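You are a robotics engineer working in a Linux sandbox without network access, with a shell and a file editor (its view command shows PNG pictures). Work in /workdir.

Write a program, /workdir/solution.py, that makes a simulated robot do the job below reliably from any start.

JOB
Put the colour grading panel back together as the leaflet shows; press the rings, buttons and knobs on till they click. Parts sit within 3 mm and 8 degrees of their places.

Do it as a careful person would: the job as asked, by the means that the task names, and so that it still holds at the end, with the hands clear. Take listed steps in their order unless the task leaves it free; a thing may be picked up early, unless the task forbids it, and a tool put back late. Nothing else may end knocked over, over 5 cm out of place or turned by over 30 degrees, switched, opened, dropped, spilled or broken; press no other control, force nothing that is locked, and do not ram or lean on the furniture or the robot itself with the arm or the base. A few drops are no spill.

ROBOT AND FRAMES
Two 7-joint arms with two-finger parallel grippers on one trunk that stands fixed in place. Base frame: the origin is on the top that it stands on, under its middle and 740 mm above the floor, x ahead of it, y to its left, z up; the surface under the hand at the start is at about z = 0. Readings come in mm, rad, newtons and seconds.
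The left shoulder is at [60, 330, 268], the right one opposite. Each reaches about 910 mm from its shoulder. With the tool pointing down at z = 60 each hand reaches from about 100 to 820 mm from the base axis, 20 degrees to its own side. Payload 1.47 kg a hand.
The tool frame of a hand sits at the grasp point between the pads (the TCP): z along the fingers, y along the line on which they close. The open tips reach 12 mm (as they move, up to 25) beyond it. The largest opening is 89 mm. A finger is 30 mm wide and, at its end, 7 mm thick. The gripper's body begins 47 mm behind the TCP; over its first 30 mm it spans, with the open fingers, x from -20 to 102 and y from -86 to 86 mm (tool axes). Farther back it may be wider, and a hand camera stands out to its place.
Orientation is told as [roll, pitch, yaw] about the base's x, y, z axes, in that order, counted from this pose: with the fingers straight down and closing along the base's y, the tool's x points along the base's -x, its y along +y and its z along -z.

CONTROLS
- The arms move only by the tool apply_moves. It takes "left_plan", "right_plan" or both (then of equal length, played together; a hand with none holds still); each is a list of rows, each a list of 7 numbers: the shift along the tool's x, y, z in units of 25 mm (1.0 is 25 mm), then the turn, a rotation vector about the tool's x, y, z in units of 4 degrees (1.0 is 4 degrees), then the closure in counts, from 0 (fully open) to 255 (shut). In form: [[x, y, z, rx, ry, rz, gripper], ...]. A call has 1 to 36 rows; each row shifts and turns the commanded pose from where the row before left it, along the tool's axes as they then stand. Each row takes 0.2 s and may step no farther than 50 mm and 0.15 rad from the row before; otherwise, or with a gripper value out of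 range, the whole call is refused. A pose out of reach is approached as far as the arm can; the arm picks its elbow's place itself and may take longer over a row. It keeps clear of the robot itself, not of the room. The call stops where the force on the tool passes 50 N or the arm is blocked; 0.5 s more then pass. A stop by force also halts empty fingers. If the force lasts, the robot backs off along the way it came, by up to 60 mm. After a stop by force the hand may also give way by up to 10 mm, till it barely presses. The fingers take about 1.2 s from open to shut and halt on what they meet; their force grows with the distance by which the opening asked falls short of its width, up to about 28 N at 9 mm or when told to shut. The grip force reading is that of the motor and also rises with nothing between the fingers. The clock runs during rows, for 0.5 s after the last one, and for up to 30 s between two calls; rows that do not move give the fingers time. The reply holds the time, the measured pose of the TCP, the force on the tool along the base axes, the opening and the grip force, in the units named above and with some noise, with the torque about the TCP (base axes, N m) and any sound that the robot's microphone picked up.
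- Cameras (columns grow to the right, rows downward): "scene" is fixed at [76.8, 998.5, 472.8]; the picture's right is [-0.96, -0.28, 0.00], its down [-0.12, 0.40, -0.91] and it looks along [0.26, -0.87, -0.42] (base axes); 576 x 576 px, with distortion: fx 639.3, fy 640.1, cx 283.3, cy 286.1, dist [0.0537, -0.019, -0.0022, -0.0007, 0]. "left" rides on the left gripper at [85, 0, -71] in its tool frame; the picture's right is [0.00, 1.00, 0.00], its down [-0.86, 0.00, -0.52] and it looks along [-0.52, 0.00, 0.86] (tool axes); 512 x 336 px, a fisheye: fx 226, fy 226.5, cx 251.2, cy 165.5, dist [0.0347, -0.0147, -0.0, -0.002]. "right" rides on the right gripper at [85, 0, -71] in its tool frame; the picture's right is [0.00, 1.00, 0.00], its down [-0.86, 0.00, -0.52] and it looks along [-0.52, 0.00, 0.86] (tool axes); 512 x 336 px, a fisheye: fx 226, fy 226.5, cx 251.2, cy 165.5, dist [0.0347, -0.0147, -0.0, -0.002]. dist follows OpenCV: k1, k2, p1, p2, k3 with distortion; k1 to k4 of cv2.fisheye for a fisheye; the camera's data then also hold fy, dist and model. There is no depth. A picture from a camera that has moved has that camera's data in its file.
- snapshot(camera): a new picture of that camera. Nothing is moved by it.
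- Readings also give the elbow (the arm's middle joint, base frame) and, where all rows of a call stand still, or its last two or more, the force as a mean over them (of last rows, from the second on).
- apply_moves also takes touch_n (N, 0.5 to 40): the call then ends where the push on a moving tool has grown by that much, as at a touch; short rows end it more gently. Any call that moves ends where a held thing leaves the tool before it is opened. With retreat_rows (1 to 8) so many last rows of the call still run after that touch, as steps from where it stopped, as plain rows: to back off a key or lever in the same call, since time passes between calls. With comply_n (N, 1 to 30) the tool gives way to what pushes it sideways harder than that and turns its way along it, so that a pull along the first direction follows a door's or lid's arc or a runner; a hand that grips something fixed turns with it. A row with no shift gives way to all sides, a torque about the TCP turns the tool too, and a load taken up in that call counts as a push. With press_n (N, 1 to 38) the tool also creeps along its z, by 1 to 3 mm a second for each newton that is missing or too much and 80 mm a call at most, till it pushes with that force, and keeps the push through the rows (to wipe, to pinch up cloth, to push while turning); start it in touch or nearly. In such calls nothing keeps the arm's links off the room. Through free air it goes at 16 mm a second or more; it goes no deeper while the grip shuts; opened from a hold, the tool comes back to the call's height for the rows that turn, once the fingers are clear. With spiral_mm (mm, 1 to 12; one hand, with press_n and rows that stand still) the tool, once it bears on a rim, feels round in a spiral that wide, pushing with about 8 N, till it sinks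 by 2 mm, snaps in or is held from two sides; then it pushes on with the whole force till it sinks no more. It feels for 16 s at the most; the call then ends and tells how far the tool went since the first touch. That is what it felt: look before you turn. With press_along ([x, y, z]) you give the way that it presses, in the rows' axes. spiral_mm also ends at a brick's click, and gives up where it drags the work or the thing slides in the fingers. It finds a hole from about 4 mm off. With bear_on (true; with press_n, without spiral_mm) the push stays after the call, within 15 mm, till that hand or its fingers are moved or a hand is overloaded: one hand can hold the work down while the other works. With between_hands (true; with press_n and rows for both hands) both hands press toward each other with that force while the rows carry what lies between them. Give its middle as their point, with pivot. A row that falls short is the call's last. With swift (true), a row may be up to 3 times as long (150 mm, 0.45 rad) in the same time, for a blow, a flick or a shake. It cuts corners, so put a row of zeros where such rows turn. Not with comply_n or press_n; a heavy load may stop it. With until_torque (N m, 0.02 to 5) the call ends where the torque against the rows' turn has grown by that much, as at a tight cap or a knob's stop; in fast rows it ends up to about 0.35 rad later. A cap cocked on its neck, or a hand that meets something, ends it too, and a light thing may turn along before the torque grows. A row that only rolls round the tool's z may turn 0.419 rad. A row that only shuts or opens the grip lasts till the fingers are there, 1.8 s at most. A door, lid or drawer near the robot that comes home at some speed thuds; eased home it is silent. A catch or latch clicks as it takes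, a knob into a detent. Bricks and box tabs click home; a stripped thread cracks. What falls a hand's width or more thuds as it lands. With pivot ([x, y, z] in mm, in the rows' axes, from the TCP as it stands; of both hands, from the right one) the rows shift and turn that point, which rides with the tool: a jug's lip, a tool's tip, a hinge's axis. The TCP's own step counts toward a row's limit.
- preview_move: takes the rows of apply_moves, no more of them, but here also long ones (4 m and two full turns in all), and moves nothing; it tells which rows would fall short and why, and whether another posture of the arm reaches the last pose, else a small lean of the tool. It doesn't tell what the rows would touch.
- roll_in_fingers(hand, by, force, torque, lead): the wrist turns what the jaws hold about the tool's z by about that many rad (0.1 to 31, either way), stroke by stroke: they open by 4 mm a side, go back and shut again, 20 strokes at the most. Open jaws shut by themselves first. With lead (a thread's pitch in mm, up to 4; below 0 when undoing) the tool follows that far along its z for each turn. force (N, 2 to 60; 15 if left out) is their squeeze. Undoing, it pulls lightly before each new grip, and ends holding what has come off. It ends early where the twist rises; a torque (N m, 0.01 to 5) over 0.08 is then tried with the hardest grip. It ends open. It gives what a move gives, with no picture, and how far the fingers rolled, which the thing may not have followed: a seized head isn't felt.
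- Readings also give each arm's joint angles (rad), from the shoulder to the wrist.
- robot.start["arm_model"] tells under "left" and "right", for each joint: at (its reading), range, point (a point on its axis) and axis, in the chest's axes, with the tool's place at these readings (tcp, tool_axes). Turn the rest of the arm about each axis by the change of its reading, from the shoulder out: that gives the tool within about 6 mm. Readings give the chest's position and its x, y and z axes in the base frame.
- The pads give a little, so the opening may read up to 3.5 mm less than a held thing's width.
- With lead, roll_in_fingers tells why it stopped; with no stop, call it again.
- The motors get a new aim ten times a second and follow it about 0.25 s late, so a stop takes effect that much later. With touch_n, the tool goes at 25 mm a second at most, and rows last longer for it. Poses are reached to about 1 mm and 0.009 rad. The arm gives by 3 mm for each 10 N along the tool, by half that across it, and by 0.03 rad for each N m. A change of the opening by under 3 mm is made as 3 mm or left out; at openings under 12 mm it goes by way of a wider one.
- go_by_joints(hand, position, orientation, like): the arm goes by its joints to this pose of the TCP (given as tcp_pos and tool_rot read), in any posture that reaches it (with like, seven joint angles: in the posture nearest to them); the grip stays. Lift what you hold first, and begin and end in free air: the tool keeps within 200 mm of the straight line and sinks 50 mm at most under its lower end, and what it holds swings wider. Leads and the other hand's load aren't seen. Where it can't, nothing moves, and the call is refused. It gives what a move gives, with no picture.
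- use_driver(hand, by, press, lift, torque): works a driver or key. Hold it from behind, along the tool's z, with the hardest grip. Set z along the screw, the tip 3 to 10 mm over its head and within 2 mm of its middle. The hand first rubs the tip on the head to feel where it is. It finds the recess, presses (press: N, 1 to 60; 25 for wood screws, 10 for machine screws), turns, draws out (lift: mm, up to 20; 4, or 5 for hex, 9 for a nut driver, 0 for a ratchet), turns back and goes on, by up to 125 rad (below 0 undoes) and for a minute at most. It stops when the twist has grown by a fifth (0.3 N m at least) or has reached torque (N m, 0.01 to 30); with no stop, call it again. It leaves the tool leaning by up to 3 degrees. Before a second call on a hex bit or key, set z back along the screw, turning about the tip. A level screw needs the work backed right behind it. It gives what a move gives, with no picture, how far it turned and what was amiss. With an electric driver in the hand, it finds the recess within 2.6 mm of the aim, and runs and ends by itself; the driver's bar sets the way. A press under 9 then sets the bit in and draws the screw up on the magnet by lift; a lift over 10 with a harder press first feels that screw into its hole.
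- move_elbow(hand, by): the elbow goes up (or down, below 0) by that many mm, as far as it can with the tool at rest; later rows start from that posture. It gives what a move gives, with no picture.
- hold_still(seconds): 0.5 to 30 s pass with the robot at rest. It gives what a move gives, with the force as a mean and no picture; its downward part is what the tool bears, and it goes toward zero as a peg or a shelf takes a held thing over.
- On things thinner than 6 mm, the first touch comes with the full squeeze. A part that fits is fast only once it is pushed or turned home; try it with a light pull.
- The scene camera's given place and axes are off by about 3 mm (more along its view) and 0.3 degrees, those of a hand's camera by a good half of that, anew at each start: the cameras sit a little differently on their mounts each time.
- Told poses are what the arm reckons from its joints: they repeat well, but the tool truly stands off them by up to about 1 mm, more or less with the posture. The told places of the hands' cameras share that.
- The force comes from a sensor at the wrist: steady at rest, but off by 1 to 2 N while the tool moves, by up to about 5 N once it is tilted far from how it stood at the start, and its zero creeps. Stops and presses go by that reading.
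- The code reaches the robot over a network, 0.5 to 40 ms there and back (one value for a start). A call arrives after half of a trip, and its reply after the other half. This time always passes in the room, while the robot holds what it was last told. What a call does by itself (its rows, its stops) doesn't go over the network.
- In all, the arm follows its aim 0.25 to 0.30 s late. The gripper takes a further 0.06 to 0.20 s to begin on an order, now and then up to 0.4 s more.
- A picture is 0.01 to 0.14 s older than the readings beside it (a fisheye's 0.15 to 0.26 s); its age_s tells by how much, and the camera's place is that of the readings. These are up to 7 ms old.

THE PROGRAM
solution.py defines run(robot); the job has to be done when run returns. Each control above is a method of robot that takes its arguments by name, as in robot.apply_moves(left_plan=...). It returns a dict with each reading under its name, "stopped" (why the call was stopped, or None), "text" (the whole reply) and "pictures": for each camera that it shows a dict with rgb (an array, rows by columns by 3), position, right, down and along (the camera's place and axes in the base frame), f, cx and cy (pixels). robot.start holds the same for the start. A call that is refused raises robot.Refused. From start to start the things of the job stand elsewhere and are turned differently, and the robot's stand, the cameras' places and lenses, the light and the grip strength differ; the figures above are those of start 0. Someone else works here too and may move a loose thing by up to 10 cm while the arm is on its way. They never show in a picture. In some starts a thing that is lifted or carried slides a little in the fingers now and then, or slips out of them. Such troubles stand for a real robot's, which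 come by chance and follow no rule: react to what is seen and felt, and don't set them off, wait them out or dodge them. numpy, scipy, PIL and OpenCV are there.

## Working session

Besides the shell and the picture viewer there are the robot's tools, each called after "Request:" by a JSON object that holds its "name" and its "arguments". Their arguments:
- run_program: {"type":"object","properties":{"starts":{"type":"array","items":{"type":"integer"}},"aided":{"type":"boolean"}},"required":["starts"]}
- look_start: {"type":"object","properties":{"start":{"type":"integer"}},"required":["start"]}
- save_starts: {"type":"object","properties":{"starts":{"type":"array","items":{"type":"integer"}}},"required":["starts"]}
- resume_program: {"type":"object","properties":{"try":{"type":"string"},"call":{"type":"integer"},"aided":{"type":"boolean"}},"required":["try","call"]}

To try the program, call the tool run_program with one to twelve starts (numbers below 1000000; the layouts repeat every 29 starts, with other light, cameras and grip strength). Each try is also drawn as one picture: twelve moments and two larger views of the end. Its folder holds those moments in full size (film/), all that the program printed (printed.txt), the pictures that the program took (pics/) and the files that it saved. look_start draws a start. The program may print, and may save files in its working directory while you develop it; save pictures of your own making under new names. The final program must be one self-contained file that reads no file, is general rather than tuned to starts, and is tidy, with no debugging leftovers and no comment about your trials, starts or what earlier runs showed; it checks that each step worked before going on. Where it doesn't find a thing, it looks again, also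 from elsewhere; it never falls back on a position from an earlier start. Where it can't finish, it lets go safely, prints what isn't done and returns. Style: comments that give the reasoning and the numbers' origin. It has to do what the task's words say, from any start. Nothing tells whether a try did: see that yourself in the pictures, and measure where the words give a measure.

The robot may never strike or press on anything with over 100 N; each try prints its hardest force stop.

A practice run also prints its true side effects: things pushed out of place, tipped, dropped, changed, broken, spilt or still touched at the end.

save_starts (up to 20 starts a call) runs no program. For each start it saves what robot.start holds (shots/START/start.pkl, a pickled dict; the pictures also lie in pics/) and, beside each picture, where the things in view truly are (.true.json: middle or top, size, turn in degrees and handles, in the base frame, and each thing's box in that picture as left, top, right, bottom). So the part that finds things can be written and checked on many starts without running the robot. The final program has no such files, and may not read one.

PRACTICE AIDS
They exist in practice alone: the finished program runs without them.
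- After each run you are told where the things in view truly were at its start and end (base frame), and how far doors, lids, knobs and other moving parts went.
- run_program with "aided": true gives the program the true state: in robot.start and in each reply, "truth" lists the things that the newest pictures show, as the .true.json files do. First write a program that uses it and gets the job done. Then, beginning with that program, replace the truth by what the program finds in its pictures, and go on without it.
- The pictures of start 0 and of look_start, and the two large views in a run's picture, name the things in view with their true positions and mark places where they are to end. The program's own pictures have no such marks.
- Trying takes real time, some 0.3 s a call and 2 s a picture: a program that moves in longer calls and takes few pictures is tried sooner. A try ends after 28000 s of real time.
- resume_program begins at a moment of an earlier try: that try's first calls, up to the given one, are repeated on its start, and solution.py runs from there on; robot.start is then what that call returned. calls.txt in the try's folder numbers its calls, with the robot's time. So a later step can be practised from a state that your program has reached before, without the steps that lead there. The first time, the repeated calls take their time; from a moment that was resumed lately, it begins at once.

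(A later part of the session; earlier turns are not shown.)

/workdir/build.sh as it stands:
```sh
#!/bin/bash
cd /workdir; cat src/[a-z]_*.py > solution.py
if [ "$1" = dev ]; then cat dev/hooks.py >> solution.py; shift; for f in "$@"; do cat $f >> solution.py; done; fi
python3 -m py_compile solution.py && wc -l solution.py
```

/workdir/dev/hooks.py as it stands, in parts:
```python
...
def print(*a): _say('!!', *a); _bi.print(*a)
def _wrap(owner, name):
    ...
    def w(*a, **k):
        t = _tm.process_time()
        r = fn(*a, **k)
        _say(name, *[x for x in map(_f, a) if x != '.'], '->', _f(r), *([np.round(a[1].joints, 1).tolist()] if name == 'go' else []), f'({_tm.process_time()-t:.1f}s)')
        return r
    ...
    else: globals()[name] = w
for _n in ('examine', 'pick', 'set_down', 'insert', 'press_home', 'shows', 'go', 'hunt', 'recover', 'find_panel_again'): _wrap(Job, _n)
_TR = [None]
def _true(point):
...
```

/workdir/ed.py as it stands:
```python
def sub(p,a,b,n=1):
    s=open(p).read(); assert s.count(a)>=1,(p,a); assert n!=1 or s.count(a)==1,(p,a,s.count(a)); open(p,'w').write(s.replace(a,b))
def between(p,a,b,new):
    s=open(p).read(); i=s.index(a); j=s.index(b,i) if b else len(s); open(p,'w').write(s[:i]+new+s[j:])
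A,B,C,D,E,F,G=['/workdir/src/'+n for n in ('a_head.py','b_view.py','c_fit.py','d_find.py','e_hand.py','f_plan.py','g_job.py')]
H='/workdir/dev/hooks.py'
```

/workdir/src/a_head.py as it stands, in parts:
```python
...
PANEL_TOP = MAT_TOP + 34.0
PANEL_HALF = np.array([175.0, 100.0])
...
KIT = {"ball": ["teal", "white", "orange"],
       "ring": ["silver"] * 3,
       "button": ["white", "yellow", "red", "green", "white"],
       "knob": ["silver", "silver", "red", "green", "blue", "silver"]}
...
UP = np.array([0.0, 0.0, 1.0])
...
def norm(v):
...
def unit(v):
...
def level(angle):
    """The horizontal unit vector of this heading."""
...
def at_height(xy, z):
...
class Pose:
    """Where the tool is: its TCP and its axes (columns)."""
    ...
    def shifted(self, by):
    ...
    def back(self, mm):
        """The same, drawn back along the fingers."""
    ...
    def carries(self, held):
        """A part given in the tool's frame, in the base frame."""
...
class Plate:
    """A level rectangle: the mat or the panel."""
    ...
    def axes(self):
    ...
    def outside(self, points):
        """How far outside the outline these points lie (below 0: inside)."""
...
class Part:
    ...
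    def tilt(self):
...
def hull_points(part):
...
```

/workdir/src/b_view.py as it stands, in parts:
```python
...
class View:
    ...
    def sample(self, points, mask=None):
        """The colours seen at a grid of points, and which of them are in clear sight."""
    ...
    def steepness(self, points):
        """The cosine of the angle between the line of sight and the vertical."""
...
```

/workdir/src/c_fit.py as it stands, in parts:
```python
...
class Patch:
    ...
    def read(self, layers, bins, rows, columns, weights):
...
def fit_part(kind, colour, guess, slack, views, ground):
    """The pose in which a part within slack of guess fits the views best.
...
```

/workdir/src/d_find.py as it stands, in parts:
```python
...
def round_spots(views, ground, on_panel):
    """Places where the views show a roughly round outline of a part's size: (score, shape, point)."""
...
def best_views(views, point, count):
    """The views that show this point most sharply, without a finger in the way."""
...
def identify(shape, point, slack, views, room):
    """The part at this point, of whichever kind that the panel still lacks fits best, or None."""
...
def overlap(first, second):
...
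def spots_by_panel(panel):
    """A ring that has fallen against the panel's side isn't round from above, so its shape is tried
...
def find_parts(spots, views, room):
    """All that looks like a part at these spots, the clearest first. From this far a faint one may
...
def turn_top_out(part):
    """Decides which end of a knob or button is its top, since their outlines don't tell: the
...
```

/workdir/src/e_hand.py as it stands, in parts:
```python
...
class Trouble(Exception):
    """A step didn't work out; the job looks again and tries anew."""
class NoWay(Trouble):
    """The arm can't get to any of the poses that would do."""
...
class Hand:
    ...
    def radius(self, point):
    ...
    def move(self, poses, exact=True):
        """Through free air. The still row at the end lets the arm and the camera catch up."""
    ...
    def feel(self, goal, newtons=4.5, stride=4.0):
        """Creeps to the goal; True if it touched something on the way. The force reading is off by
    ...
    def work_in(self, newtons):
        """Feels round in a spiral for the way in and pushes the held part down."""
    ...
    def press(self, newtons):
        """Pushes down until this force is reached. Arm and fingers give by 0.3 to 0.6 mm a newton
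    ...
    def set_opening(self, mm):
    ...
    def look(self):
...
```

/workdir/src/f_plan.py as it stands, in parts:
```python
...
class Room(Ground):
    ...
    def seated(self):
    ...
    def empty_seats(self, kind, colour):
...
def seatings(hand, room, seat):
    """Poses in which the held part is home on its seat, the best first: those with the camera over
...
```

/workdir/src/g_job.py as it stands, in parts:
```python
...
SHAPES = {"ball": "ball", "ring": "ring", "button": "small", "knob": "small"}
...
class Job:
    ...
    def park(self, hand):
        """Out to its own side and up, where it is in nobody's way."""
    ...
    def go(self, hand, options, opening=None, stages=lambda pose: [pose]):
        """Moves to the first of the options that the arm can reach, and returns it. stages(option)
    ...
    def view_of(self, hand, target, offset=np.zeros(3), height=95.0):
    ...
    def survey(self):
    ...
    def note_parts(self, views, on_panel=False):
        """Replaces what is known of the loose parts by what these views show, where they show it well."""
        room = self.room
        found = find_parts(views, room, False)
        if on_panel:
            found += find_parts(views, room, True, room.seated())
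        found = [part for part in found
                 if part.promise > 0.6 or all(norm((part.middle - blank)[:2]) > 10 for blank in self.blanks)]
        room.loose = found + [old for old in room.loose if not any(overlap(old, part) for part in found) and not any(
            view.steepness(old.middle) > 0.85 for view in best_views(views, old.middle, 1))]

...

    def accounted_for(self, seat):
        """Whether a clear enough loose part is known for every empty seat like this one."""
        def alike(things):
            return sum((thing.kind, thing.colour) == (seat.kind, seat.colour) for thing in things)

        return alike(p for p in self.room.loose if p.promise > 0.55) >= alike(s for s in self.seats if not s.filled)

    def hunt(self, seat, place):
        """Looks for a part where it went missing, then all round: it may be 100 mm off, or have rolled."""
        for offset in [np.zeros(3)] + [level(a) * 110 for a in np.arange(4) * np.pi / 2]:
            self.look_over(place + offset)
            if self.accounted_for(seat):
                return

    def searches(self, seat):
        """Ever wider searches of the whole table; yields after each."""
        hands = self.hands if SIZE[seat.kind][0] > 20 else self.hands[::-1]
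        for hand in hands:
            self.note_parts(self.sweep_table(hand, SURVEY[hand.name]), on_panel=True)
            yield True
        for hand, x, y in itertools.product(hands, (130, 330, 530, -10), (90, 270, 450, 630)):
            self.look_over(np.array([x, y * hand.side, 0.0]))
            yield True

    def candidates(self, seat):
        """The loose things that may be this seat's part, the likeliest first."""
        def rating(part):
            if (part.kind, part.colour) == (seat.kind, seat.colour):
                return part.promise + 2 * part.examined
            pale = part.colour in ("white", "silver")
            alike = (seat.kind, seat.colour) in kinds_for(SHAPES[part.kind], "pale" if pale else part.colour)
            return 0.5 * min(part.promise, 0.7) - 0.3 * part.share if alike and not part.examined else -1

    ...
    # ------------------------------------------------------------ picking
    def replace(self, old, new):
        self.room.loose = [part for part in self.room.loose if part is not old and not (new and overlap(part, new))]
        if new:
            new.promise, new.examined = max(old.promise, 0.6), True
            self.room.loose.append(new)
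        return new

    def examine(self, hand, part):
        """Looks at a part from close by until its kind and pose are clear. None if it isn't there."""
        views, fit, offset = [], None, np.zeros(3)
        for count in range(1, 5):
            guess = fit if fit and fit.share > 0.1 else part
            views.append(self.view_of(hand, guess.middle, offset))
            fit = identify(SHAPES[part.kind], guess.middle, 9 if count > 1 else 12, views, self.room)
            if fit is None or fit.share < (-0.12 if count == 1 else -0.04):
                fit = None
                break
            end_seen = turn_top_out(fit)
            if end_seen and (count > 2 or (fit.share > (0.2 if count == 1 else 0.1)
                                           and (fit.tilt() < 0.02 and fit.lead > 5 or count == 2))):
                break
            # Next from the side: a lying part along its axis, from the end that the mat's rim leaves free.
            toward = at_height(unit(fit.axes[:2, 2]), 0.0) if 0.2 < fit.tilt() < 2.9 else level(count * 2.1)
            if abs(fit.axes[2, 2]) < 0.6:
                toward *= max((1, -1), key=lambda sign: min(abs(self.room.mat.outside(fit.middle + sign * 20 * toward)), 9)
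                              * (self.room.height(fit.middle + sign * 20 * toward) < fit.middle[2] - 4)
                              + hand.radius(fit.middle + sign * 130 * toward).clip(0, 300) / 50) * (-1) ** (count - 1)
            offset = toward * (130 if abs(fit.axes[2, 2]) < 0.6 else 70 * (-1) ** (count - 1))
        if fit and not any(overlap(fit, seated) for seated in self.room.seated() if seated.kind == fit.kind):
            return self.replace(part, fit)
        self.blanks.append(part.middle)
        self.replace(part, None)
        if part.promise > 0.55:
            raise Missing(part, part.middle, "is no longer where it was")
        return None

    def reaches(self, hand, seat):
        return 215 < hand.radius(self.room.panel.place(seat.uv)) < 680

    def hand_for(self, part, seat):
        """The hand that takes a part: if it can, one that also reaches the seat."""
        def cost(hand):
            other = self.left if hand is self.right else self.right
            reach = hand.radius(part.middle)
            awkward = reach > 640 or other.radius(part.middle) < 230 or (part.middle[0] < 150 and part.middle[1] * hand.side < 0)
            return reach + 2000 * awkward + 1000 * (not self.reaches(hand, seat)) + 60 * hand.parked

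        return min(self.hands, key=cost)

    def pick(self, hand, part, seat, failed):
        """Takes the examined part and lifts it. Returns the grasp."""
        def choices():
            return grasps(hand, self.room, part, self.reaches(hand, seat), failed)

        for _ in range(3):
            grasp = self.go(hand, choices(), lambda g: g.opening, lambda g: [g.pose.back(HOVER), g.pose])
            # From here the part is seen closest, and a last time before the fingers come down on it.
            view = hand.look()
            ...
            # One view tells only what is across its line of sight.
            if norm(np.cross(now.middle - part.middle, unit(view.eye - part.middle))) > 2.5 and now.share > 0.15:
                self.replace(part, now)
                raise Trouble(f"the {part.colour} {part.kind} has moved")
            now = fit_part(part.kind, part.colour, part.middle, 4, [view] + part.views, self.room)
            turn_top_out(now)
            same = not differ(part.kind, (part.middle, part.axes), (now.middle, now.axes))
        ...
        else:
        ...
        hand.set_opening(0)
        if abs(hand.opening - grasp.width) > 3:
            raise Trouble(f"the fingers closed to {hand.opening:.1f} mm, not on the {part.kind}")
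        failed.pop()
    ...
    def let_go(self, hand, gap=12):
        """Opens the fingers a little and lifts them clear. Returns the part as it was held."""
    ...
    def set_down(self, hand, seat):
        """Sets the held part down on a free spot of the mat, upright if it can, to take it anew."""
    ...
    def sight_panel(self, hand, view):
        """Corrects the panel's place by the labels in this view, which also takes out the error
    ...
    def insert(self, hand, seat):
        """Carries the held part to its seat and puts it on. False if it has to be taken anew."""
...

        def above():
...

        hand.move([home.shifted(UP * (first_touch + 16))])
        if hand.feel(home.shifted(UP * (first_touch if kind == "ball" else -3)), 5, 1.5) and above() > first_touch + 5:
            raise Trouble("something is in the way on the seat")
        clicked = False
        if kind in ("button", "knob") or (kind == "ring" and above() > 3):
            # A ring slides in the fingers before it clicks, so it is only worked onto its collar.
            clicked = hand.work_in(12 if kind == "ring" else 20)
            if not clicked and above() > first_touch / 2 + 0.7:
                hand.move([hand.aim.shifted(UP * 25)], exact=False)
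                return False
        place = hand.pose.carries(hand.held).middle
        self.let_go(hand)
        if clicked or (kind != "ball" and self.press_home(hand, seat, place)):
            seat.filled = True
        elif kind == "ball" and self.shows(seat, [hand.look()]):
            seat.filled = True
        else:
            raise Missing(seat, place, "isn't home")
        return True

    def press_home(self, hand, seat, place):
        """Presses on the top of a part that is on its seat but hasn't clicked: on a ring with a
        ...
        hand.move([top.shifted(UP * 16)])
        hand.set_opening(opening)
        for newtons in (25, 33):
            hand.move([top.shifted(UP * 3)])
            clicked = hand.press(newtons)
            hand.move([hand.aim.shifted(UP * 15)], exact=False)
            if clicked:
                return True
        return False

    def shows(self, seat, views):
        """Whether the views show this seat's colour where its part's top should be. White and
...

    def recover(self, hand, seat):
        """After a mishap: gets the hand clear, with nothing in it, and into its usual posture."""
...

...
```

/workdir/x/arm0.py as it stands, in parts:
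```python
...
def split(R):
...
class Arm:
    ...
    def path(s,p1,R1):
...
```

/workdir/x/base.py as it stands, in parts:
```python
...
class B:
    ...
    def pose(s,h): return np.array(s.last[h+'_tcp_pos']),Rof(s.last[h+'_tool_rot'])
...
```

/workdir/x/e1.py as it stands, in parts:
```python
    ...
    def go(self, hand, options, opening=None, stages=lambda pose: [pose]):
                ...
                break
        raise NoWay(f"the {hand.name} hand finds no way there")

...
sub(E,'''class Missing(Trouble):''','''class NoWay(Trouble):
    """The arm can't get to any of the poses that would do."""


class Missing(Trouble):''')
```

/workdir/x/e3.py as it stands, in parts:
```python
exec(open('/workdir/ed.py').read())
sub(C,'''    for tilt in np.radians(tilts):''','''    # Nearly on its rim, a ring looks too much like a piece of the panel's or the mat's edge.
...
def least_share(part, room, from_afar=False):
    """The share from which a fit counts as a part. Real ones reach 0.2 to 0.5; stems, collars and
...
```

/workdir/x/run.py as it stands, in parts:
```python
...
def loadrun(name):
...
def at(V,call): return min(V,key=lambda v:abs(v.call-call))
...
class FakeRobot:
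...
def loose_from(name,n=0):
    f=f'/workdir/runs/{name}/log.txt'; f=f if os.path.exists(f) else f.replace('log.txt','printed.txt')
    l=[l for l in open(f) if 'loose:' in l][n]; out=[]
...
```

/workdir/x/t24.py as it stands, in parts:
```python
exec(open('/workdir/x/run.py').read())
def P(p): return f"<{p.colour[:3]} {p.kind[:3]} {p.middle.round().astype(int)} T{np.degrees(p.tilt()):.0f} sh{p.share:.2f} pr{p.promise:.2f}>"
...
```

```bash
cd /workdir && cat > x/e4.py <<'EOF'
exec(open('/workdir/ed.py').read())
between(G,"        found = find_parts(views, room, False)","        found = [part for part in found\n",
'''        spots = round_spots(views, room, False)
        if on_panel:
            spots += round_spots(views, room, True)
        found = find_parts(spots, views, room)
        if on_panel and sum(part.kind == "ring" for part in found) < len(room.empty_seats("ring", "silver")):
            found = find_parts(spots + spots_by_panel(room.panel), views, room)
''')
between(G,"    def accounted_for(","    def hunt(",
'''    def accounted_for(self, seat):
        """Whether a clear enough loose part is known for every empty seat like this one."""
        known = sum((part.kind, part.colour) == (seat.kind, seat.colour) and part.promise > 0.47 for part in self.room.loose)
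        return known >= len(self.room.empty_seats(seat.kind, seat.colour))

''')
sub(G,'''        for hand, x, y in itertools.product(hands, (130''','''        self.blanks.clear()
        for hand, x, y in itertools.product(hands, (130''')
sub(G,"                return part.promise + 2 * part.examined\n","                return part.promise + 0.3 * part.examined\n")
between(G,"    def replace(","    def reaches(",
'''    def replace(self, old, new):
        self.room.loose = [part for part in self.room.loose if part is not old and not (new and overlap(part, new))]
        if new:
            new.promise, new.examined = max(old.promise, 0.45 + new.share), True
            self.room.loose.append(new)
        return new

    def give_up_on(self, part):
        self.blanks.append(part.middle)
        self.replace(part, None)

    def side_offset(self, hand, part, count):
        """From where to take the next look at a part: at a lying one along its axis, first from the
        end that the mat's rim leaves free; at others from changing sides."""
        toward = at_height(unit(part.axes[:2, 2]), 0.0) if 0.2 < part.tilt() < 2.9 else level(count * 2.1)
        toward = toward * (-1) ** (count - 1)
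        if abs(part.axes[2, 2]) >= 0.6:
            return toward * 70

        def openness(way):
            free = self.room.height(part.middle + 20 * way) < part.middle[2] - 4
            return (free * min(abs(self.room.mat.outside(part.middle + 20 * way)), 9)
                    + min(hand.radius(part.middle + 130 * way), 300) / 50)

        return max((toward, -toward), key=openness) * 130 * (-1) ** (count - 1)

    def examine(self, hand, part):
        """Looks at a part from close by until its kind and pose are clear. None if it isn't there."""
        room, views, fit, offset = self.room, [], None, np.zeros(3)
        for count in range(1, 5):
            guess = fit if fit and fit.share > 0.1 else part
            views.append(self.view_of(hand, guess.middle, offset))
            fit = identify(SHAPES[part.kind], guess.middle, 9 if count > 1 else 12, views, room)
            if fit is None or fit.share < least_share(fit, room) - 0.08 * (count == 1):
                fit = None
                break
            # One view will do for a part that stands clearly upright on the mat or the table.
            plain = fit.share > 0.2 and fit.tilt() < 0.02 and fit.lead > 5 and room.panel.outside(fit.middle) > 0
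            if turn_top_out(fit) and (plain or count > 2 or (count == 2 and fit.share > 0.1)):
                break
            offset = self.side_offset(hand, fit, count)
        if fit is None or any(overlap(fit, seated) for seated in room.seated() if seated.kind == fit.kind):
            self.give_up_on(part)
            if part.promise > 0.55:
                raise Missing(part, part.middle, "is no longer where it was")
            return None
        self.replace(part, fit)
        # What was only seen from afar beside it may be nothing, and must then not bar a grasp.
        for other in room.loose:
            near = best_views(views, other.middle, 2)
            if near and not other.examined and norm(other.middle - fit.middle) < 60:
                again = identify(SHAPES[other.kind], other.middle, 6, near, room)
                other.doubtful = again is None or again.share < least_share(again, room) or overlap(again, fit)
        return fit

''')
between(G,"    def hand_for(","    def pick(",
'''    def hand_for(self, part, seat, shunned):
        """The hand that takes a part: if it can, one that also reaches the seat. shunned is the hand
        that last found no way."""
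        def cost(hand):
            reach = hand.radius(part.middle)
            awkward = (reach > 640 or self.other(hand).radius(part.middle) < 230
                       or (part.middle[0] < 150 and part.middle[1] * hand.side < 0))
            return (reach + 60 * hand.parked + 1000 * (not self.reaches(hand, seat)) + 2000 * awkward
                    + 4000 * (hand is shunned) + 8000 * (reach > 730))

        return min(self.hands, key=cost)

''')
sub(G,'''            if norm(np.cross(now.middle - part.middle, unit(view.eye - part.middle))) > 2.5 and now.share > 0.15:
                self.replace(part, now)
                raise Trouble(f"the {part.colour} {part.kind} has moved")
            now = fit_part(part.kind, part.colour, part.middle, 4, [view] + part.views, self.room)
''','''            joint = fit_part(part.kind, part.colour, part.middle, 4, [view] + part.views, self.room)
            if norm(np.cross(now.middle - joint.middle, unit(view.eye - part.middle))) > 2.5 and now.share > 0.15:
                self.replace(part, now)
                raise Trouble(f"the {part.colour} {part.kind} has moved")
            now = joint
''')
sub(G,'''        if abs(hand.opening - grasp.width) > 3:
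''','''        if hand.opening < 4:
            self.give_up_on(part)
            raise Missing(part, part.middle, "wasn't between the fingers")
        if abs(hand.opening - grasp.width) > 3:
''')
between(G,'''        hand.move([home.shifted(UP * (first_touch + 16))])''',"    def press_home(",
'''        hand.move([home.shifted(UP * (first_touch + 16))])
        hand.clicked = False
        if hand.feel(home.shifted(UP * (first_touch if kind == "ball" else -3)), 5, 1.5) and above() > first_touch + 5:
            raise Trouble("something is in the way on the seat")
        if not hand.clicked and (kind in ("button", "knob") or (kind == "ring" and above() > 3)):
            # A ring slides in the fingers before it clicks, so it is only worked onto its collar.
            hand.work_in(12 if kind == "ring" else 20)
            if not hand.clicked and above() > first_touch / 2 + 0.7:
                hand.move([hand.aim.shifted(UP * 25)], exact=False)
                return False
        place = hand.pose.carries(hand.held).middle
        self.let_go(hand)
        seat.filled = self.shows(seat, [hand.look()]) if kind == "ball" else hand.clicked or self.press_home(hand, seat, place)
        if not seat.filled:
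            raise Missing(seat, place, "isn't home")
        return True

''')
sub(G,'''        hand.set_opening(opening)
        for newtons in (25, 33):
            hand.move([top.shifted(UP * 3)])
            clicked = hand.press(newtons)
            hand.move([hand.aim.shifted(UP * 15)], exact=False)
            if clicked:
                return True
        return False
''','''        hand.set_opening(opening)
        hand.clicked = False
        for newtons in (25, 33):
            if not hand.clicked:
                hand.move([top.shifted(UP * 3)])
                hand.press(newtons)
                hand.move([hand.aim.shifted(UP * 15)], exact=False)
        return hand.clicked
''')
between(G,"    def recover(",None,
'''    def put_aside(self, hand):
        """The last resort for a held part: straight down onto whatever is below the parked hand."""
        self.park(hand)
        height = self.room.height(hand.aim.point)
        hand.move([Pose(at_height(hand.aim.point, height + 75), hand.aim.axes)], exact=False)
        hand.feel(Pose(at_height(hand.aim.point, height + 15), hand.aim.axes), 4, 2)
        part = self.let_go(hand, 14)
        part.promise = 1.5
        self.room.loose.append(part)

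    def recover(self, hand, seat):
        """After a mishap: gets the hand clear, with nothing in it, and into its usual posture."""
        with contextlib.suppress(Trouble):
            if hand.pose.point[2] < 110:
                hand.set_opening(hand.opening + 12 if hand.opening > 4 else 0)
                hand.move([hand.aim.back(25)], exact=False)
        for step in (lambda: self.set_down(hand, seat), lambda: self.park(hand), lambda: self.set_down(hand, seat),
                     lambda: self.put_aside(hand)):
            with contextlib.suppress(Trouble, self.robot.Refused):
                if hand.held:
                    step()
        with contextlib.suppress(Trouble, self.robot.Refused):
            self.park(hand)

    def attempt(self, seat, part, failed, shunned):
        """One try with this loose part; it may end with the part set down for a better grasp."""
        hand = self.hand_for(part, seat, shunned)
        part = self.examine(hand, part)
        if not part or (part.kind, part.colour) != (seat.kind, seat.colour):
            return
        for other in self.room.empty_seats(seat.kind, seat.colour):
            if norm(part.middle - other.part(self.room.panel).middle) < 4 and part.tilt() < 0.15:
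                # It is on a seat already. If the hardest press brings no click, it had clicked before.
                self.go(hand, seatings(hand, self.room, other), stages=lambda pose: [pose.shifted(UP * 40), pose])
                if other.kind != "ball":
                    self.press_home(hand, other, part.middle)
                other.filled = self.shows(other, [hand.look()])
                self.replace(part, None)
                return
        if not (self.pick(hand, part, seat, failed).direct and self.insert(hand, seat)):
            self.set_down(hand, seat)

    def fill(self, seat):
        """Gets this seat's part onto it, whatever it takes on the way."""
        failed, searches, shunned, troubles = [], self.searches(seat), None, 0
        for _ in range(40):
            try:
                while not self.candidates(seat):
                    if not next(searches, False):
                        return
                self.attempt(seat, self.candidates(seat)[0], failed, shunned)
                shunned = None
            except (Trouble, self.robot.Refused) as trouble:
                print(f"{seat.colour} {seat.kind}: {trouble}")
                troubles += 1
                if isinstance(trouble, NoWay):
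                    shunned = trouble.hand
                for hand in self.hands:
                    if not hand.parked:
                        self.recover(hand, seat)
                if any(hand.held for hand in self.hands):
                    raise
                if isinstance(trouble, Missing):
                    self.hunt(seat, trouble.place)
            if seat.filled or troubles > 8:
                return

    def inspect(self):
        """Looks over the panel; a seat that doesn't show its part from straight above counts as empty again."""
        def view(point):
            hand = min(self.hands, key=lambda hand: hand.radius(point) + 200 * hand.parked)
            view = self.view_of(hand, point, height=130.0)
            self.sight_panel(hand, view)
            return view

        views = [view(self.room.panel.place((u, 10))) for u in (-85, 85)]
        for seat in self.seats:
            if seat.filled and not self.shows(seat, views):
                seat.filled = self.shows(seat, [view(self.room.panel.place(seat.uv))])

    def assemble(self):
        self.survey()
        for step, kind in enumerate(KIT):
            # A second round takes up what has failed or come off before the next step begins.
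            for _ in range(2):
                for seat in self.to_do(list(KIT)[:step + 1]):
                    self.fill(seat)
                with contextlib.suppress(Trouble):
                    self.inspect()
                if not any(self.to_do([kind])):
                    break

    def to_do(self, kinds):
        """Yields the empty seats of these kinds. Each kind begins on the side where its parts lie, so that
        no ball is carried over an empty well. A ring would lock its ball out, so it waits for it."""
        for kind in kinds:
            source = np.mean([part.middle for part in self.room.loose if part.kind == kind] or [np.zeros(3)], 0)
            for seat in sorted(self.seats, key=lambda seat: norm(self.room.panel.place(seat.uv) - source)):
                waits = any(s.kind == "ball" and s.uv == seat.uv and not s.filled for s in self.seats if s is not seat)
                if seat.kind == kind and not seat.filled and not waits:
                    yield seat


def run(robot):
    job = Job(robot)
    try:
        job.assemble()
    except (Trouble, robot.Refused) as trouble:
        print("Stopped:", trouble)
    for hand in job.hands:
        with contextlib.suppress(Trouble, robot.Refused):
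            job.park(hand)
    missing = [f"{seat.colour} {seat.kind}" for seat in job.seats if not seat.filled]
    print("Not done: " + ", ".join(missing) if missing else "The panel is put together.")
''')
sub(G,'''raise NoWay(f"the {hand.name} hand finds no way there")''','raise NoWay(hand)')
sub(E,'''    """The arm can't get to any of the poses that would do."""
''','''    """An arm can't get to any of the poses that would do."""

    def __init__(self, hand):
        super().__init__(f"the {hand.name} hand finds no way there")
        self.hand = hand
''')
sub(H,"'recover', 'find_panel_again')","'recover', 'find_panel_again', 'put_aside')")
sub(H,"_TR = [None]","_wrap(Hand, 'unwind')\n_TR = [None]")
sub(H,"if name == 'go' else []","if name == 'go' else [np.round(a[0].joints, 1).tolist()] if name == 'unwind' else []")
EOF
python3 x/e4.py; ./build.sh dev; cat > x/t25.py <<'E'
exec(open('/workdir/x/run.py').read())
import collections
# shows(): statistics on logged views, with the filled seats reconstructed from the log
res=collections.defaultdict(list)
for n in sys.argv[1:]:
    V,room=loadrun(n); f=f'runs/{n}/log.txt'; f=f if os.path.exists(f) else f.replace('log.txt','printed.txt')
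    done={}; sights=[]
    for l in open(f):
        m=re.search(r'#(\d+)\] insert \w+ <seat (\w+) (\w+) (-?\d+)> -> True',l)
        if m: done[(m[3],int(m[4]))]=int(m[1])
        m=re.search(r'#(\d+)\] sight True \[(.*?)\] (\S+)',l)
        if m: sights.append((int(m[1]),np.array(m[2].split(),float),np.radians(float(m[3]))))
    job=Job(FakeRobot()); job.room=room
    for c,mid,yaw in sights:
        v=at(V,c); room.panel=Plate(mid,yaw,PANEL_HALF,PANEL_TOP)
        for s in room.seats:
            p=s.part(room.panel)
            if v.steepness(p.middle)<0.8 or not v.sample(hull_points(p)[None])[1].all(): continue
            if v.held and norm((p.middle-v.tcp)[:2])<70: continue
            filled=done.get((s.kind,int(round(s.uv[0]))),1e9)<c
            res[(s.kind,s.colour,filled)].append(job.shows(s,[v]))
for k in sorted(res): print(k,len(res[k]),'shown',sum(res[k]))
E
python3 x/t25.py 010_start1 010_start5 011_start0 011_start2 011_start4 011_start7 011_start8 011_start15 011_start18 011_start26
```

```text
2217 solution.py
('ball', 'orange', True) 7 shown 7
('ball', 'teal', True) 3 shown 3
('ball', 'white', False) 1 shown 0
('ball', 'white', True) 10 shown 10
('button', 'green', False) 35 shown 0
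('button', 'green', True) 1 shown 1
('button', 'red', False) 4 shown 1
('button', 'red', True) 7 shown 7
('button', 'white', False) 8 shown 0
('button', 'white', True) 5 shown 5
('button', 'yellow', False) 31 shown 0
('button', 'yellow', True) 13 shown 13
('knob', 'blue', False) 2 shown 0
('knob', 'green', False) 11 shown 0
('knob', 'green', True) 1 shown 1
('knob', 'red', False) 16 shown 0
('knob', 'red', True) 1 shown 1
('knob', 'silver', False) 14 shown 0
('ring', 'silver', True) 12 shown 12
```

Request:
{"name": "run_program", "arguments": {"starts": [0,2,7,8,18,26,3,19], "aided": true}}

```text
start 0: the program ran to its end; ended at 810 s after 515 calls; force stops 0; side effects: none; picture: runs/013_start0/film.png
truly, at the start (base frame, mm): grading panel middle [340.0, 200.0, 33.0], turned -90.0 degrees; teal trackball middle [190.0, 347.0, 32.0], turned -168.0 degrees; white trackball middle [445.0, 445.0, 33.0], turned -90.0 degrees; orange trackball middle [196.0, 252.0, 32.0], turned 94.0 degrees; trackball ring middle [285.0, 518.0, 17.0], turned 96.0 degrees; trackball ring middle [360.0, 445.0, 17.0], turned -90.0 degrees; trackball ring middle [450.0, 535.0, 17.0], turned -90.0 degrees; silver panel knob middle [387.0, -156.0, 19.0], turned -28.0 degrees; silver panel knob middle [523.0, -129.0, 19.0], turned -106.0 degrees; red panel knob middle [540.0, -91.0, 10.0], turned 87.0 degrees; green panel knob middle [167.0, -15.0, 10.0], turned 87.0 degrees; blue panel knob middle [378.0, -99.0, 19.0], turned 26.0 degrees; silver panel knob middle [394.0, -202.0, 19.0], turned -29.0 degrees; white panel button middle [219.0, -53.0, 16.0], turned 98.0 degrees; yellow panel button middle [274.0, -32.0, 16.0], turned 8.0 degrees; red panel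 button middle [138.0, -194.0, 6.0], turned -82.0 degrees
truly, at the end (base frame, mm): grading panel middle [340.0, 199.0, 33.0], turned -90.0 degrees; teal trackball middle [294.0, 314.0, 42.0], turned 172.0 degrees; white trackball middle [294.0, 200.0, 42.0], turned -90.0 degrees; orange trackball middle [294.0, 84.0, 42.0], turned 75.0 degrees; trackball ring middle [294.0, 314.0, 51.0], turned 15.0 degrees; trackball ring middle [293.0, 84.0, 51.0], turned -111.0 degrees; trackball ring middle [294.0, 199.0, 51.0], turned -150.0 degrees; silver panel knob middle [411.0, 58.0, 53.0], turned 71.0 degrees; silver panel knob middle [412.0, 282.0, 53.0], turned 144.0 degrees; red panel knob middle [412.0, 226.0, 53.0], turned -98.0 degrees; green panel knob middle [412.0, 170.0, 53.0], turned 31.0 degrees; blue panel knob middle [411.0, 114.0, 53.0], turned 46.0 degrees; silver panel knob middle [412.0, 338.0, 53.0], turned -9.0 degrees; white panel button middle [361.0, 87.0, 51.0], turned 90.0 degrees; yellow panel button middle [362.0, 255.0, 51.0], turned 0.0 degrees; red panel button middle [362.0, 199.0, 51.0], turned 180.0 degrees
white button: the fingers met something on the way down
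white button: the fingers met something on the way down
white button: the fingers met something on the way down
The panel is put together.
clock 810 calls 515 pics 103 real 1588 cpu 45

start 2: the program ran to its end; ended at 644 s after 423 calls; force stops 0; side effects: none; picture: runs/013_start2/film.png
truly, at the start (base frame, mm): grading panel middle [340.0, 0.0, 33.0], turned -90.0 degrees; teal trackball middle [360.0, 335.0, 33.0], turned -90.0 degrees; white trackball middle [445.0, 245.0, 33.0], turned -90.0 degrees; orange trackball middle [223.0, 222.0, 32.0], turned -21.0 degrees; trackball ring middle [270.0, 335.0, 17.0], turned -90.0 degrees; trackball ring middle [360.0, 245.0, 17.0], turned -90.0 degrees; trackball ring middle [462.0, 345.0, 17.0], turned -73.0 degrees; silver panel knob middle [447.0, -372.0, 19.0], turned -163.0 degrees; silver panel knob middle [483.0, -263.0, 19.0], turned 33.0 degrees; red panel knob middle [357.0, -232.0, 19.0], turned -164.0 degrees; green panel knob middle [231.0, -356.0, 19.0], turned 88.0 degrees; blue panel knob middle [491.0, -330.0, 19.0], turned 127.0 degrees; silver panel knob middle [402.0, -343.0, 19.0], turned 79.0 degrees; white panel button middle [184.0, -427.0, 11.0], turned -106.0 degrees; yellow panel button middle [245.0, -223.0, 16.0], turned -118.0 degrees; red panel button middle [305.0, -454.0, 6.0], turned -147.0 degrees
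truly, at the end (base frame, mm): grading panel middle [339.0, -2.0, 33.0], turned -90.0 degrees; teal trackball middle [294.0, 113.0, 42.0], turned -69.0 degrees; white trackball middle [293.0, -1.0, 42.0], turned -50.0 degrees; orange trackball middle [292.0, -117.0, 42.0], turned -43.0 degrees; trackball ring middle [294.0, 113.0, 51.0], turned -171.0 degrees; trackball ring middle [292.0, -117.0, 51.0], turned -150.0 degrees; trackball ring middle [293.0, -2.0, 51.0], turned -130.0 degrees; silver panel knob middle [411.0, 81.0, 53.0], turned -103.0 degrees; silver panel knob middle [410.0, -143.0, 53.0], turned 153.0 degrees; red panel knob middle [411.0, 25.0, 53.0], turned -123.0 degrees; green panel knob middle [411.0, -31.0, 53.0], turned 157.0 degrees; blue panel knob middle [410.0, -87.0, 53.0], turned -113.0 degrees; silver panel knob middle [412.0, 137.0, 53.0], turned -160.0 degrees; white panel button middle [362.0, 110.0, 51.0], turned 0.0 degrees; yellow panel button middle [361.0, 54.0, 51.0], turned -91.0 degrees; red panel button middle [361.0, -2.0, 51.0], turned -90.0 degrees
The panel is put together.
clock 644 calls 423 pics 87 real 1417 cpu 33

start 7: the program ran to its end; ended at 1356 s after 876 calls; force stops 0; side effects: none; picture: runs/013_start7/film.png
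truly, at the start (base frame, mm): grading panel middle [340.0, 50.0, 33.0], turned -90.0 degrees; teal trackball middle [192.0, 191.0, 32.0], turned -79.0 degrees; white trackball middle [445.0, 295.0, 33.0], turned -90.0 degrees; orange trackball middle [275.0, 295.0, 33.0], turned -90.0 degrees; trackball ring middle [311.0, 381.0, 17.0], turned -84.0 degrees; trackball ring middle [360.0, 295.0, 17.0], turned -90.0 degrees; trackball ring middle [450.0, 385.0, 17.0], turned -90.0 degrees; silver panel knob middle [542.0, -254.0, 13.0], turned 170.0 degrees; silver panel knob middle [360.0, -187.0, 19.0], turned -136.0 degrees; red panel knob middle [489.0, -395.0, 10.0], turned -177.0 degrees; green panel knob middle [256.0, -266.0, 19.0], turned -124.0 degrees; blue panel knob middle [399.0, -397.0, 10.0], turned -179.0 degrees; silver panel knob middle [407.0, -202.0, 19.0], turned -46.0 degrees; white panel button middle [298.0, -151.0, 16.0], turned -143.0 degrees; yellow panel button middle [201.0, -266.0, 16.0], turned 88.0 degrees; red panel button middle [286.0, -362.0, 16.0], turned 50.0 degrees
truly, at the end (base frame, mm): grading panel middle [338.0, 48.0, 33.0], turned -91.0 degrees; teal trackball middle [293.0, 162.0, 42.0], turned -59.0 degrees; white trackball middle [292.0, 47.0, 42.0], turned -93.0 degrees; orange trackball middle [290.0, -67.0, 42.0], turned -170.0 degrees; trackball ring middle [292.0, 48.0, 51.0], turned -145.0 degrees; trackball ring middle [291.0, -67.0, 51.0], turned -113.0 degrees; trackball ring middle [293.0, 163.0, 51.0], turned -130.0 degrees; silver panel knob middle [412.0, 187.0, 53.0], turned -9.0 degrees; silver panel knob middle [409.0, -93.0, 53.0], turned -96.0 degrees; red panel knob middle [410.0, 75.0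, 53.0], turned 0.0 degrees; green panel knob middle [410.0, 19.0, 53.0], turned -84.0 degrees; blue panel knob middle [409.0, -37.0, 53.0], turned 125.0 degrees; silver panel knob middle [411.0, 131.0, 53.0], turned -6.0 degrees; white panel button middle [359.0, -65.0, 51.0], turned -90.0 degrees; yellow panel button middle [361.0, 103.0, 51.0], turned 0.0 degrees; red panel button middle [360.0, 47.0, 51.0], turned -1.0 degrees
white button: the white button wasn't between the fingers
yellow button: the yellow button has slipped out of the fingers
white button: the white button is no longer where it was
white button: the white button is no longer where it was
white button: the white button is no longer where it was
white button: the white button is no longer where it was
white button: the white button is no longer where it was
white button: the white button is no longer where it was
white button: the white button is no longer where it was
white button: the white button is no longer where it was
white button: the white button is no longer where it was
white button: the white button is no longer where it was
white button: the white button is no longer where it was
white button: the white button is no longer where it was
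white button: the white button is no longer where it was
white button: the white button is no longer where it was
white button: the white button is no longer where it was
white button: the white button is no longer where it was
white button: the white button is no longer where it was
white button: the white button is no longer where it was
white button: the white button is no longer where it was
white button: the white button is no longer where it was
white button: the white button is no longer where it was
white button: the white button is no longer where it was
white button: the white button is no longer where it was
white button: the white button is no longer where it was
white button: the white button is no longer where it was
white button: the white button is no longer where it was
white button: the white button is no longer where it was
Not done: white button
clock 1356 calls 876 pics 183 real 2285 cpu 99

start 8: the program ran to its end; ended at 832 s after 532 calls; force stops 0; side effects: none; picture: runs/013_start8/film.png
truly, at the start (base frame, mm): grading panel middle [340.0, 100.0, 33.0], turned -90.0 degrees; teal trackball middle [360.0, 435.0, 33.0], turned -90.0 degrees; white trackball middle [445.0, 345.0, 33.0], turned -90.0 degrees; orange trackball middle [275.0, 345.0, 33.0], turned -90.0 degrees; trackball ring middle [270.0, 435.0, 17.0], turned -90.0 degrees; trackball ring middle [360.0, 345.0, 17.0], turned -90.0 degrees; trackball ring middle [450.0, 435.0, 17.0], turned -90.0 degrees; silver panel knob middle [424.0, -131.0, 19.0], turned 55.0 degrees; silver panel knob middle [350.0, -150.0, 19.0], turned -155.0 degrees; red panel knob middle [365.0, -277.0, 19.0], turned 88.0 degrees; green panel knob middle [204.0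, -282.0, 19.0], turned -130.0 degrees; blue panel knob middle [495.0, -241.0, 19.0], turned 175.0 degrees; silver panel knob middle [463.0, -317.0, 19.0], turned -36.0 degrees; white panel button middle [183.0, -209.0, 12.0], turned 60.0 degrees; yellow panel button middle [234.0, -196.0, 16.0], turned 23.0 degrees; red panel button middle [235.0, -344.0, 6.0], turned -88.0 degrees
truly, at the end (base frame, mm): grading panel middle [339.0, 98.0, 33.0], turned -91.0 degrees; teal trackball middle [295.0, 214.0, 42.0], turned -47.0 degrees; white trackball middle [293.0, 99.0, 42.0], turned -63.0 degrees; orange trackball middle [292.0, -17.0, 42.0], turned -172.0 degrees; trackball ring middle [294.0, 213.0, 51.0], turned 170.0 degrees; trackball ring middle [292.0, -17.0, 51.0], turned -107.0 degrees; trackball ring middle [293.0, 98.0, 51.0], turned -150.0 degrees; silver panel knob middle [409.0, -43.0, 53.0], turned -143.0 degrees; silver panel knob middle [412.0, 181.0, 53.0], turned -94.0 degrees; red panel knob middle [411.0, 125.0, 53.0], turned 127.0 degrees; green panel knob middle [410.0, 69.0, 53.0], turned -82.0 degrees; blue panel knob middle [410.0, 13.0, 53.0], turned -146.0 degrees; silver panel knob middle [412.0, 237.0, 53.0], turned 161.0 degrees; white panel button middle [362.0, 209.0, 51.0], turned -1.0 degrees; yellow panel button middle [361.0, 153.0, 51.0], turned 89.0 degrees; red panel button middle [361.0, 97.0, 51.0], turned 179.0 degrees
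white button: the white button is no longer where it was
white button: the right hand finds no way there
red button: the red button is no longer where it was
silver knob: the silver knob has slipped out of the fingers
silver knob: the silver knob is no longer where it was
The panel is put together.
clock 832 calls 532 pics 106 real 1641 cpu 48

start 18: the program ran to its end; ended at 1001 s after 822 calls; force stops 0; side effects: none; picture: runs/013_start18/film.png
truly, at the start (base frame, mm): grading panel middle [340.0, 100.0, 33.0], turned -90.0 degrees; teal trackball middle [360.0, 435.0, 33.0], turned -90.0 degrees; white trackball middle [445.0, 345.0, 33.0], turned -90.0 degrees; orange trackball middle [237.0, 324.0, 32.0], turned -40.0 degrees; trackball ring middle [270.0, 435.0, 17.0], turned -90.0 degrees; trackball ring middle [360.0, 345.0, 17.0], turned -90.0 degrees; trackball ring middle [183.0, 232.0, 15.0], turned -104.0 degrees; silver panel knob middle [480.0, -154.0, 19.0], turned -152.0 degrees; silver panel knob middle [522.0, -223.0, 19.0], turned -57.0 degrees; red panel knob middle [527.0, -139.0, 19.0], turned -133.0 degrees; green panel knob middle [270.0, -351.0, 9.0], turned 60.0 degrees; blue panel knob middle [446.0, -233.0, 19.0], turned 99.0 degrees; silver panel knob middle [368.0, -231.0, 19.0], turned -43.0 degrees; white panel button middle [185.0, -330.0, 10.0], turned 158.0 degrees; yellow panel button middle [219.0, -274.0, 16.0], turned -171.0 degrees; red panel button middle [136.0, -199.0, 6.0], turned -126.0 degrees
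truly, at the end (base frame, mm): grading panel middle [340.0, 99.0, 33.0], turned -90.0 degrees; teal trackball middle [294.0, 215.0, 42.0], turned -50.0 degrees; white trackball middle [294.0, 100.0, 42.0], turned -70.0 degrees; orange trackball middle [294.0, -16.0, 42.0], turned -81.0 degrees; trackball ring middle [294.0, 214.0, 51.0], turned -30.0 degrees; trackball ring middle [294.0, 99.0, 51.0], turned -50.0 degrees; trackball ring middle [293.0, -16.0, 51.0], turned -141.0 degrees; silver panel knob middle [411.0, -41.0, 53.0], turned -32.0 degrees; silver panel knob middle [412.0, 239.0, 53.0], turned 42.0 degrees; red panel knob middle [412.0, 127.0, 53.0], turned -73.0 degrees; green panel knob middle [411.0, 71.0, 53.0], turned 120.0 degrees; blue panel knob middle [411.0, 15.0, 53.0], turned 159.0 degrees; silver panel knob middle [412.0, 183.0, 53.0], turned -3.0 degrees; white panel button middle [183.0, -334.0, 6.0], turned 157.0 degrees; yellow panel button middle [362.0, 155.0, 51.0], turned 180.0 degrees; red panel button middle [362.0, 99.0, 51.0], turned 180.0 degrees
white button: the right hand finds no way there
white button: the left hand finds no way there
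white button: the right hand finds no way there
white button: the left hand finds no way there
white button: the right hand finds no way there
white button: the left hand finds no way there
white button: the right hand finds no way there
white button: the left hand finds no way there
white button: the right hand finds no way there
white button: the right hand finds no way there
white button: the left hand finds no way there
white button: the right hand finds no way there
white button: the left hand finds no way there
white button: the right hand finds no way there
white button: the left hand finds no way there
white button: the right hand finds no way there
white button: the left hand finds no way there
white button: the right hand finds no way there
white button: the right hand finds no way there
white button: the left hand finds no way there
white button: the right hand finds no way there
white button: the left hand finds no way there
white button: the right hand finds no way there
white button: the left hand finds no way there
white button: the right hand finds no way there
white button: the left hand finds no way there
white button: the right hand finds no way there
Not done: white button
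clock 1001 calls 822 pics 144 real 1883 cpu 71

start 26: the program ran to its end; ended at 821 s after 517 calls; force stops 0; side effects: none; picture: runs/013_start26/film.png
truly, at the start (base frame, mm): grading panel middle [340.0, 0.0, 33.0], turned -90.0 degrees; teal trackball middle [360.0, 335.0, 33.0], turned -90.0 degrees; white trackball middle [445.0, 245.0, 33.0], turned -90.0 degrees; orange trackball middle [222.0, 216.0, 32.0], turned 157.0 degrees; trackball ring middle [270.0, 335.0, 17.0], turned -90.0 degrees; trackball ring middle [360.0, 245.0, 17.0], turned -90.0 degrees; trackball ring middle [450.0, 335.0, 17.0], turned -90.0 degrees; silver panel knob middle [545.0, -267.0, 10.0], turned -90.0 degrees; silver panel knob middle [345.0, -439.0, 10.0], turned 0.0 degrees; red panel knob middle [342.0, -247.0, 19.0], turned 75.0 degrees; green panel knob middle [160.0, -395.0, 9.0], turned 92.0 degrees; blue panel knob middle [494.0, -296.0, 19.0], turned 178.0 degrees; silver panel knob middle [424.0, -347.0, 19.0], turned -96.0 degrees; white panel button middle [199.0, -353.0, 16.0], turned -133.0 degrees; yellow panel button middle [156.0, -262.0, 6.0], turned -57.0 degrees; red panel button middle [301.0, -431.0, 10.0], turned 179.0 degrees
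truly, at the end (base frame, mm): grading panel middle [339.0, -3.0, 33.0], turned -90.0 degrees; teal trackball middle [294.0, 113.0, 42.0], turned -95.0 degrees; white trackball middle [293.0, -2.0, 42.0], turned -49.0 degrees; orange trackball middle [292.0, -117.0, 42.0], turned 174.0 degrees; trackball ring middle [293.0, -2.0, 51.0], turned -171.0 degrees; trackball ring middle [292.0, -117.0, 51.0], turned -130.0 degrees; trackball ring middle [294.0, 113.0, 51.0], turned 170.0 degrees; silver panel knob middle [412.0, 81.0, 53.0], turned 111.0 degrees; silver panel knob middle [412.0, 137.0, 53.0], turned 61.0 degrees; red panel knob middle [412.0, 25.0, 53.0], turned 116.0 degrees; green panel knob middle [411.0, -31.0, 53.0], turned -158.0 degrees; blue panel knob middle [411.0, -87.0, 53.0], turned -62.0 degrees; silver panel knob middle [410.0, -143.0, 53.0], turned 23.0 degrees; white panel button middle [362.0, 109.0, 51.0], turned -91.0 degrees; yellow panel button middle [362.0, 53.0, 51.0], turned 0.0 degrees; red panel button middle [361.0, -3.0, 51.0], turned -90.0 degrees
The panel is put together.
clock 821 calls 517 pics 101 real 1612 cpu 40

start 3: the program ran to its end; ended at 665 s after 445 calls; force stops 0; side effects: none; picture: runs/013_start3/film.png
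truly, at the start (base frame, mm): grading panel middle [403.0, 89.0, 33.0], turned 101.0 degrees; teal trackball middle [360.0, 435.0, 33.0], turned -90.0 degrees; white trackball middle [445.0, 345.0, 33.0], turned -90.0 degrees; orange trackball middle [63.0, 234.0, 22.0], turned 178.0 degrees; trackball ring middle [284.0, 428.0, 17.0], turned -49.0 degrees; trackball ring middle [360.0, 345.0, 17.0], turned -90.0 degrees; trackball ring middle [435.0, 445.0, 17.0], turned 102.0 degrees; silver panel knob middle [435.0, -187.0, 19.0], turned 167.0 degrees; silver panel knob middle [492.0, -311.0, 19.0], turned -38.0 degrees; red panel knob middle [416.0, -291.0, 19.0], turned 35.0 degrees; green panel knob middle [248.0, -287.0, 19.0], turned -14.0 degrees; blue panel knob middle [410.0, -135.0, 19.0], turned 150.0 degrees; silver panel knob middle [473.0, -247.0, 19.0], turned 2.0 degrees; white panel button middle [218.0, -209.0, 16.0], turned 138.0 degrees; yellow panel button middle [193.0, -268.0, 16.0], turned 8.0 degrees; red panel button middle [308.0, -309.0, 16.0], turned -29.0 degrees
truly, at the end (base frame, mm): grading panel middle [403.0, 89.0, 33.0], turned 101.0 degrees; teal trackball middle [468.0, -15.0, 42.0], turned -170.0 degrees; white trackball middle [448.0, 98.0, 42.0], turned -130.0 degrees; orange trackball middle [427.0, 211.0, 42.0], turned 150.0 degrees; trackball ring middle [427.0, 211.0, 51.0], turned -110.0 degrees; trackball ring middle [469.0, -16.0, 51.0], turned 170.0 degrees; trackball ring middle [448.0, 97.0, 51.0], turned 42.0 degrees; silver panel knob middle [347.0, -7.0, 53.0], turned 167.0 degrees; silver panel knob middle [306.0, 213.0, 53.0], turned 23.0 degrees; red panel knob middle [337.0, 48.0, 53.0], turned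 75.0 degrees; green panel knob middle [327.0, 103.0, 53.0], turned 40.0 degrees; blue panel knob middle [316.0, 158.0, 53.0], turned 170.0 degrees; silver panel knob middle [357.0, -62.0, 53.0], turned 2.0 degrees; white panel button middle [360.0, 195.0, 51.0], turned -169.0 degrees; yellow panel button middle [391.0, 30.0, 51.0], turned 11.0 degrees; red panel button middle [381.0, 85.0, 51.0], turned 10.0 degrees
The leaflet's colours can't be made out; going by the kit's usual order.
The panel is put together.
clock 665 calls 445 pics 91 real 1426 cpu 34

start 19: the program ran to its end; ended at 1645 s after 1076 calls; force stops 0; side effects: none; picture: runs/013_start19/film.png
truly, at the start (base frame, mm): grading panel middle [339.0, -53.0, 33.0], turned -176.0 degrees; teal trackball middle [360.0, 235.0, 33.0], turned -90.0 degrees; white trackball middle [445.0, 145.0, 33.0], turned -90.0 degrees; orange trackball middle [215.0, 130.0, 32.0], turned -152.0 degrees; trackball ring middle [270.0, 235.0, 17.0], turned -90.0 degrees; trackball ring middle [360.0, 145.0, 17.0], turned -90.0 degrees; trackball ring middle [434.0, 253.0, 17.0], turned -100.0 degrees; silver panel knob middle [484.0, -505.0, 19.0], turned -157.0 degrees; silver panel knob middle [382.0, -394.0, 19.0], turned -77.0 degrees; red panel knob middle [510.0, -398.0, 19.0], turned -25.0 degrees; green panel knob middle [173.0, -418.0, 9.0], turned -72.0 degrees; blue panel knob middle [406.0, -499.0, 19.0], turned 157.0 degrees; silver panel knob middle [458.0, -365.0, 19.0], turned -110.0 degrees; white panel button middle [297.0, -486.0, 16.0], turned -19.0 degrees; yellow panel button middle [253.0, -568.0, 6.0], turned 34.0 degrees; red panel button middle [99.0,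 -500.0, 6.0], turned 160.0 degrees
truly, at the end (base frame, mm): grading panel middle [339.0, -55.0, 33.0], turned -176.0 degrees; teal trackball middle [450.0, -1.0, 42.0], turned -107.0 degrees; white trackball middle [336.0, -9.0, 42.0], turned -91.0 degrees; orange trackball middle [221.0, -18.0, 42.0], turned -148.0 degrees; trackball ring middle [451.0, -1.0, 51.0], turned -110.0 degrees; trackball ring middle [222.0, -18.0, 51.0], turned -50.0 degrees; trackball ring middle [336.0, -9.0, 51.0], turned -140.0 degrees; silver panel knob middle [428.0, -121.0, 53.0], turned -117.0 degrees; silver panel knob middle [484.0, -117.0, 53.0], turned -16.0 degrees; red panel knob middle [373.0, -125.0, 53.0], turned 15.0 degrees; green panel knob middle [317.0, -129.0, 53.0], turned -14.0 degrees; blue panel knob middle [261.0, -133.0, 53.0], turned -123.0 degrees; silver panel knob middle [205.0, -137.0, 53.0], turned -12.0 degrees; white panel button middle [229.0, -85.0, 51.0], turned 4.0 degrees; yellow panel button middle [397.0, -73.0, 51.0], turned 94.0 degrees; red panel button middle [341.0, -77.0, 51.0], turned 4.0 degrees
The leaflet's colours can't be made out; going by the kit's usual order.
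green button: the right hand finds no way there
green button: the left hand finds no way there
green button: the fingers met something on the way down
green button: the fingers met something on the way down
green button: the fingers met something on the way down
green button: the fingers met something on the way down
green button: the fingers met something on the way down
green button: the fingers met something on the way down
green button: the fingers met something on the way down
green button: the right hand finds no way there
green button: the left hand finds no way there
green button: the right hand finds no way there
green button: the left hand finds no way there
green button: the right hand finds no way there
green button: the left hand finds no way there
green button: the fingers met something on the way down
green button: the fingers met something on the way down
green button: the right hand finds no way there
green button: the green button has moved
green button: the fingers met something on the way down
green button: the right hand finds no way there
green button: the left hand finds no way there
green button: the right hand finds no way there
green button: the left hand finds no way there
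green button: the fingers met something on the way down
green button: the fingers met something on the way down
green button: the fingers met something on the way down
Not done: orange ball, green button
clock 1645 calls 1076 pics 268 real 3028 cpu 188
```

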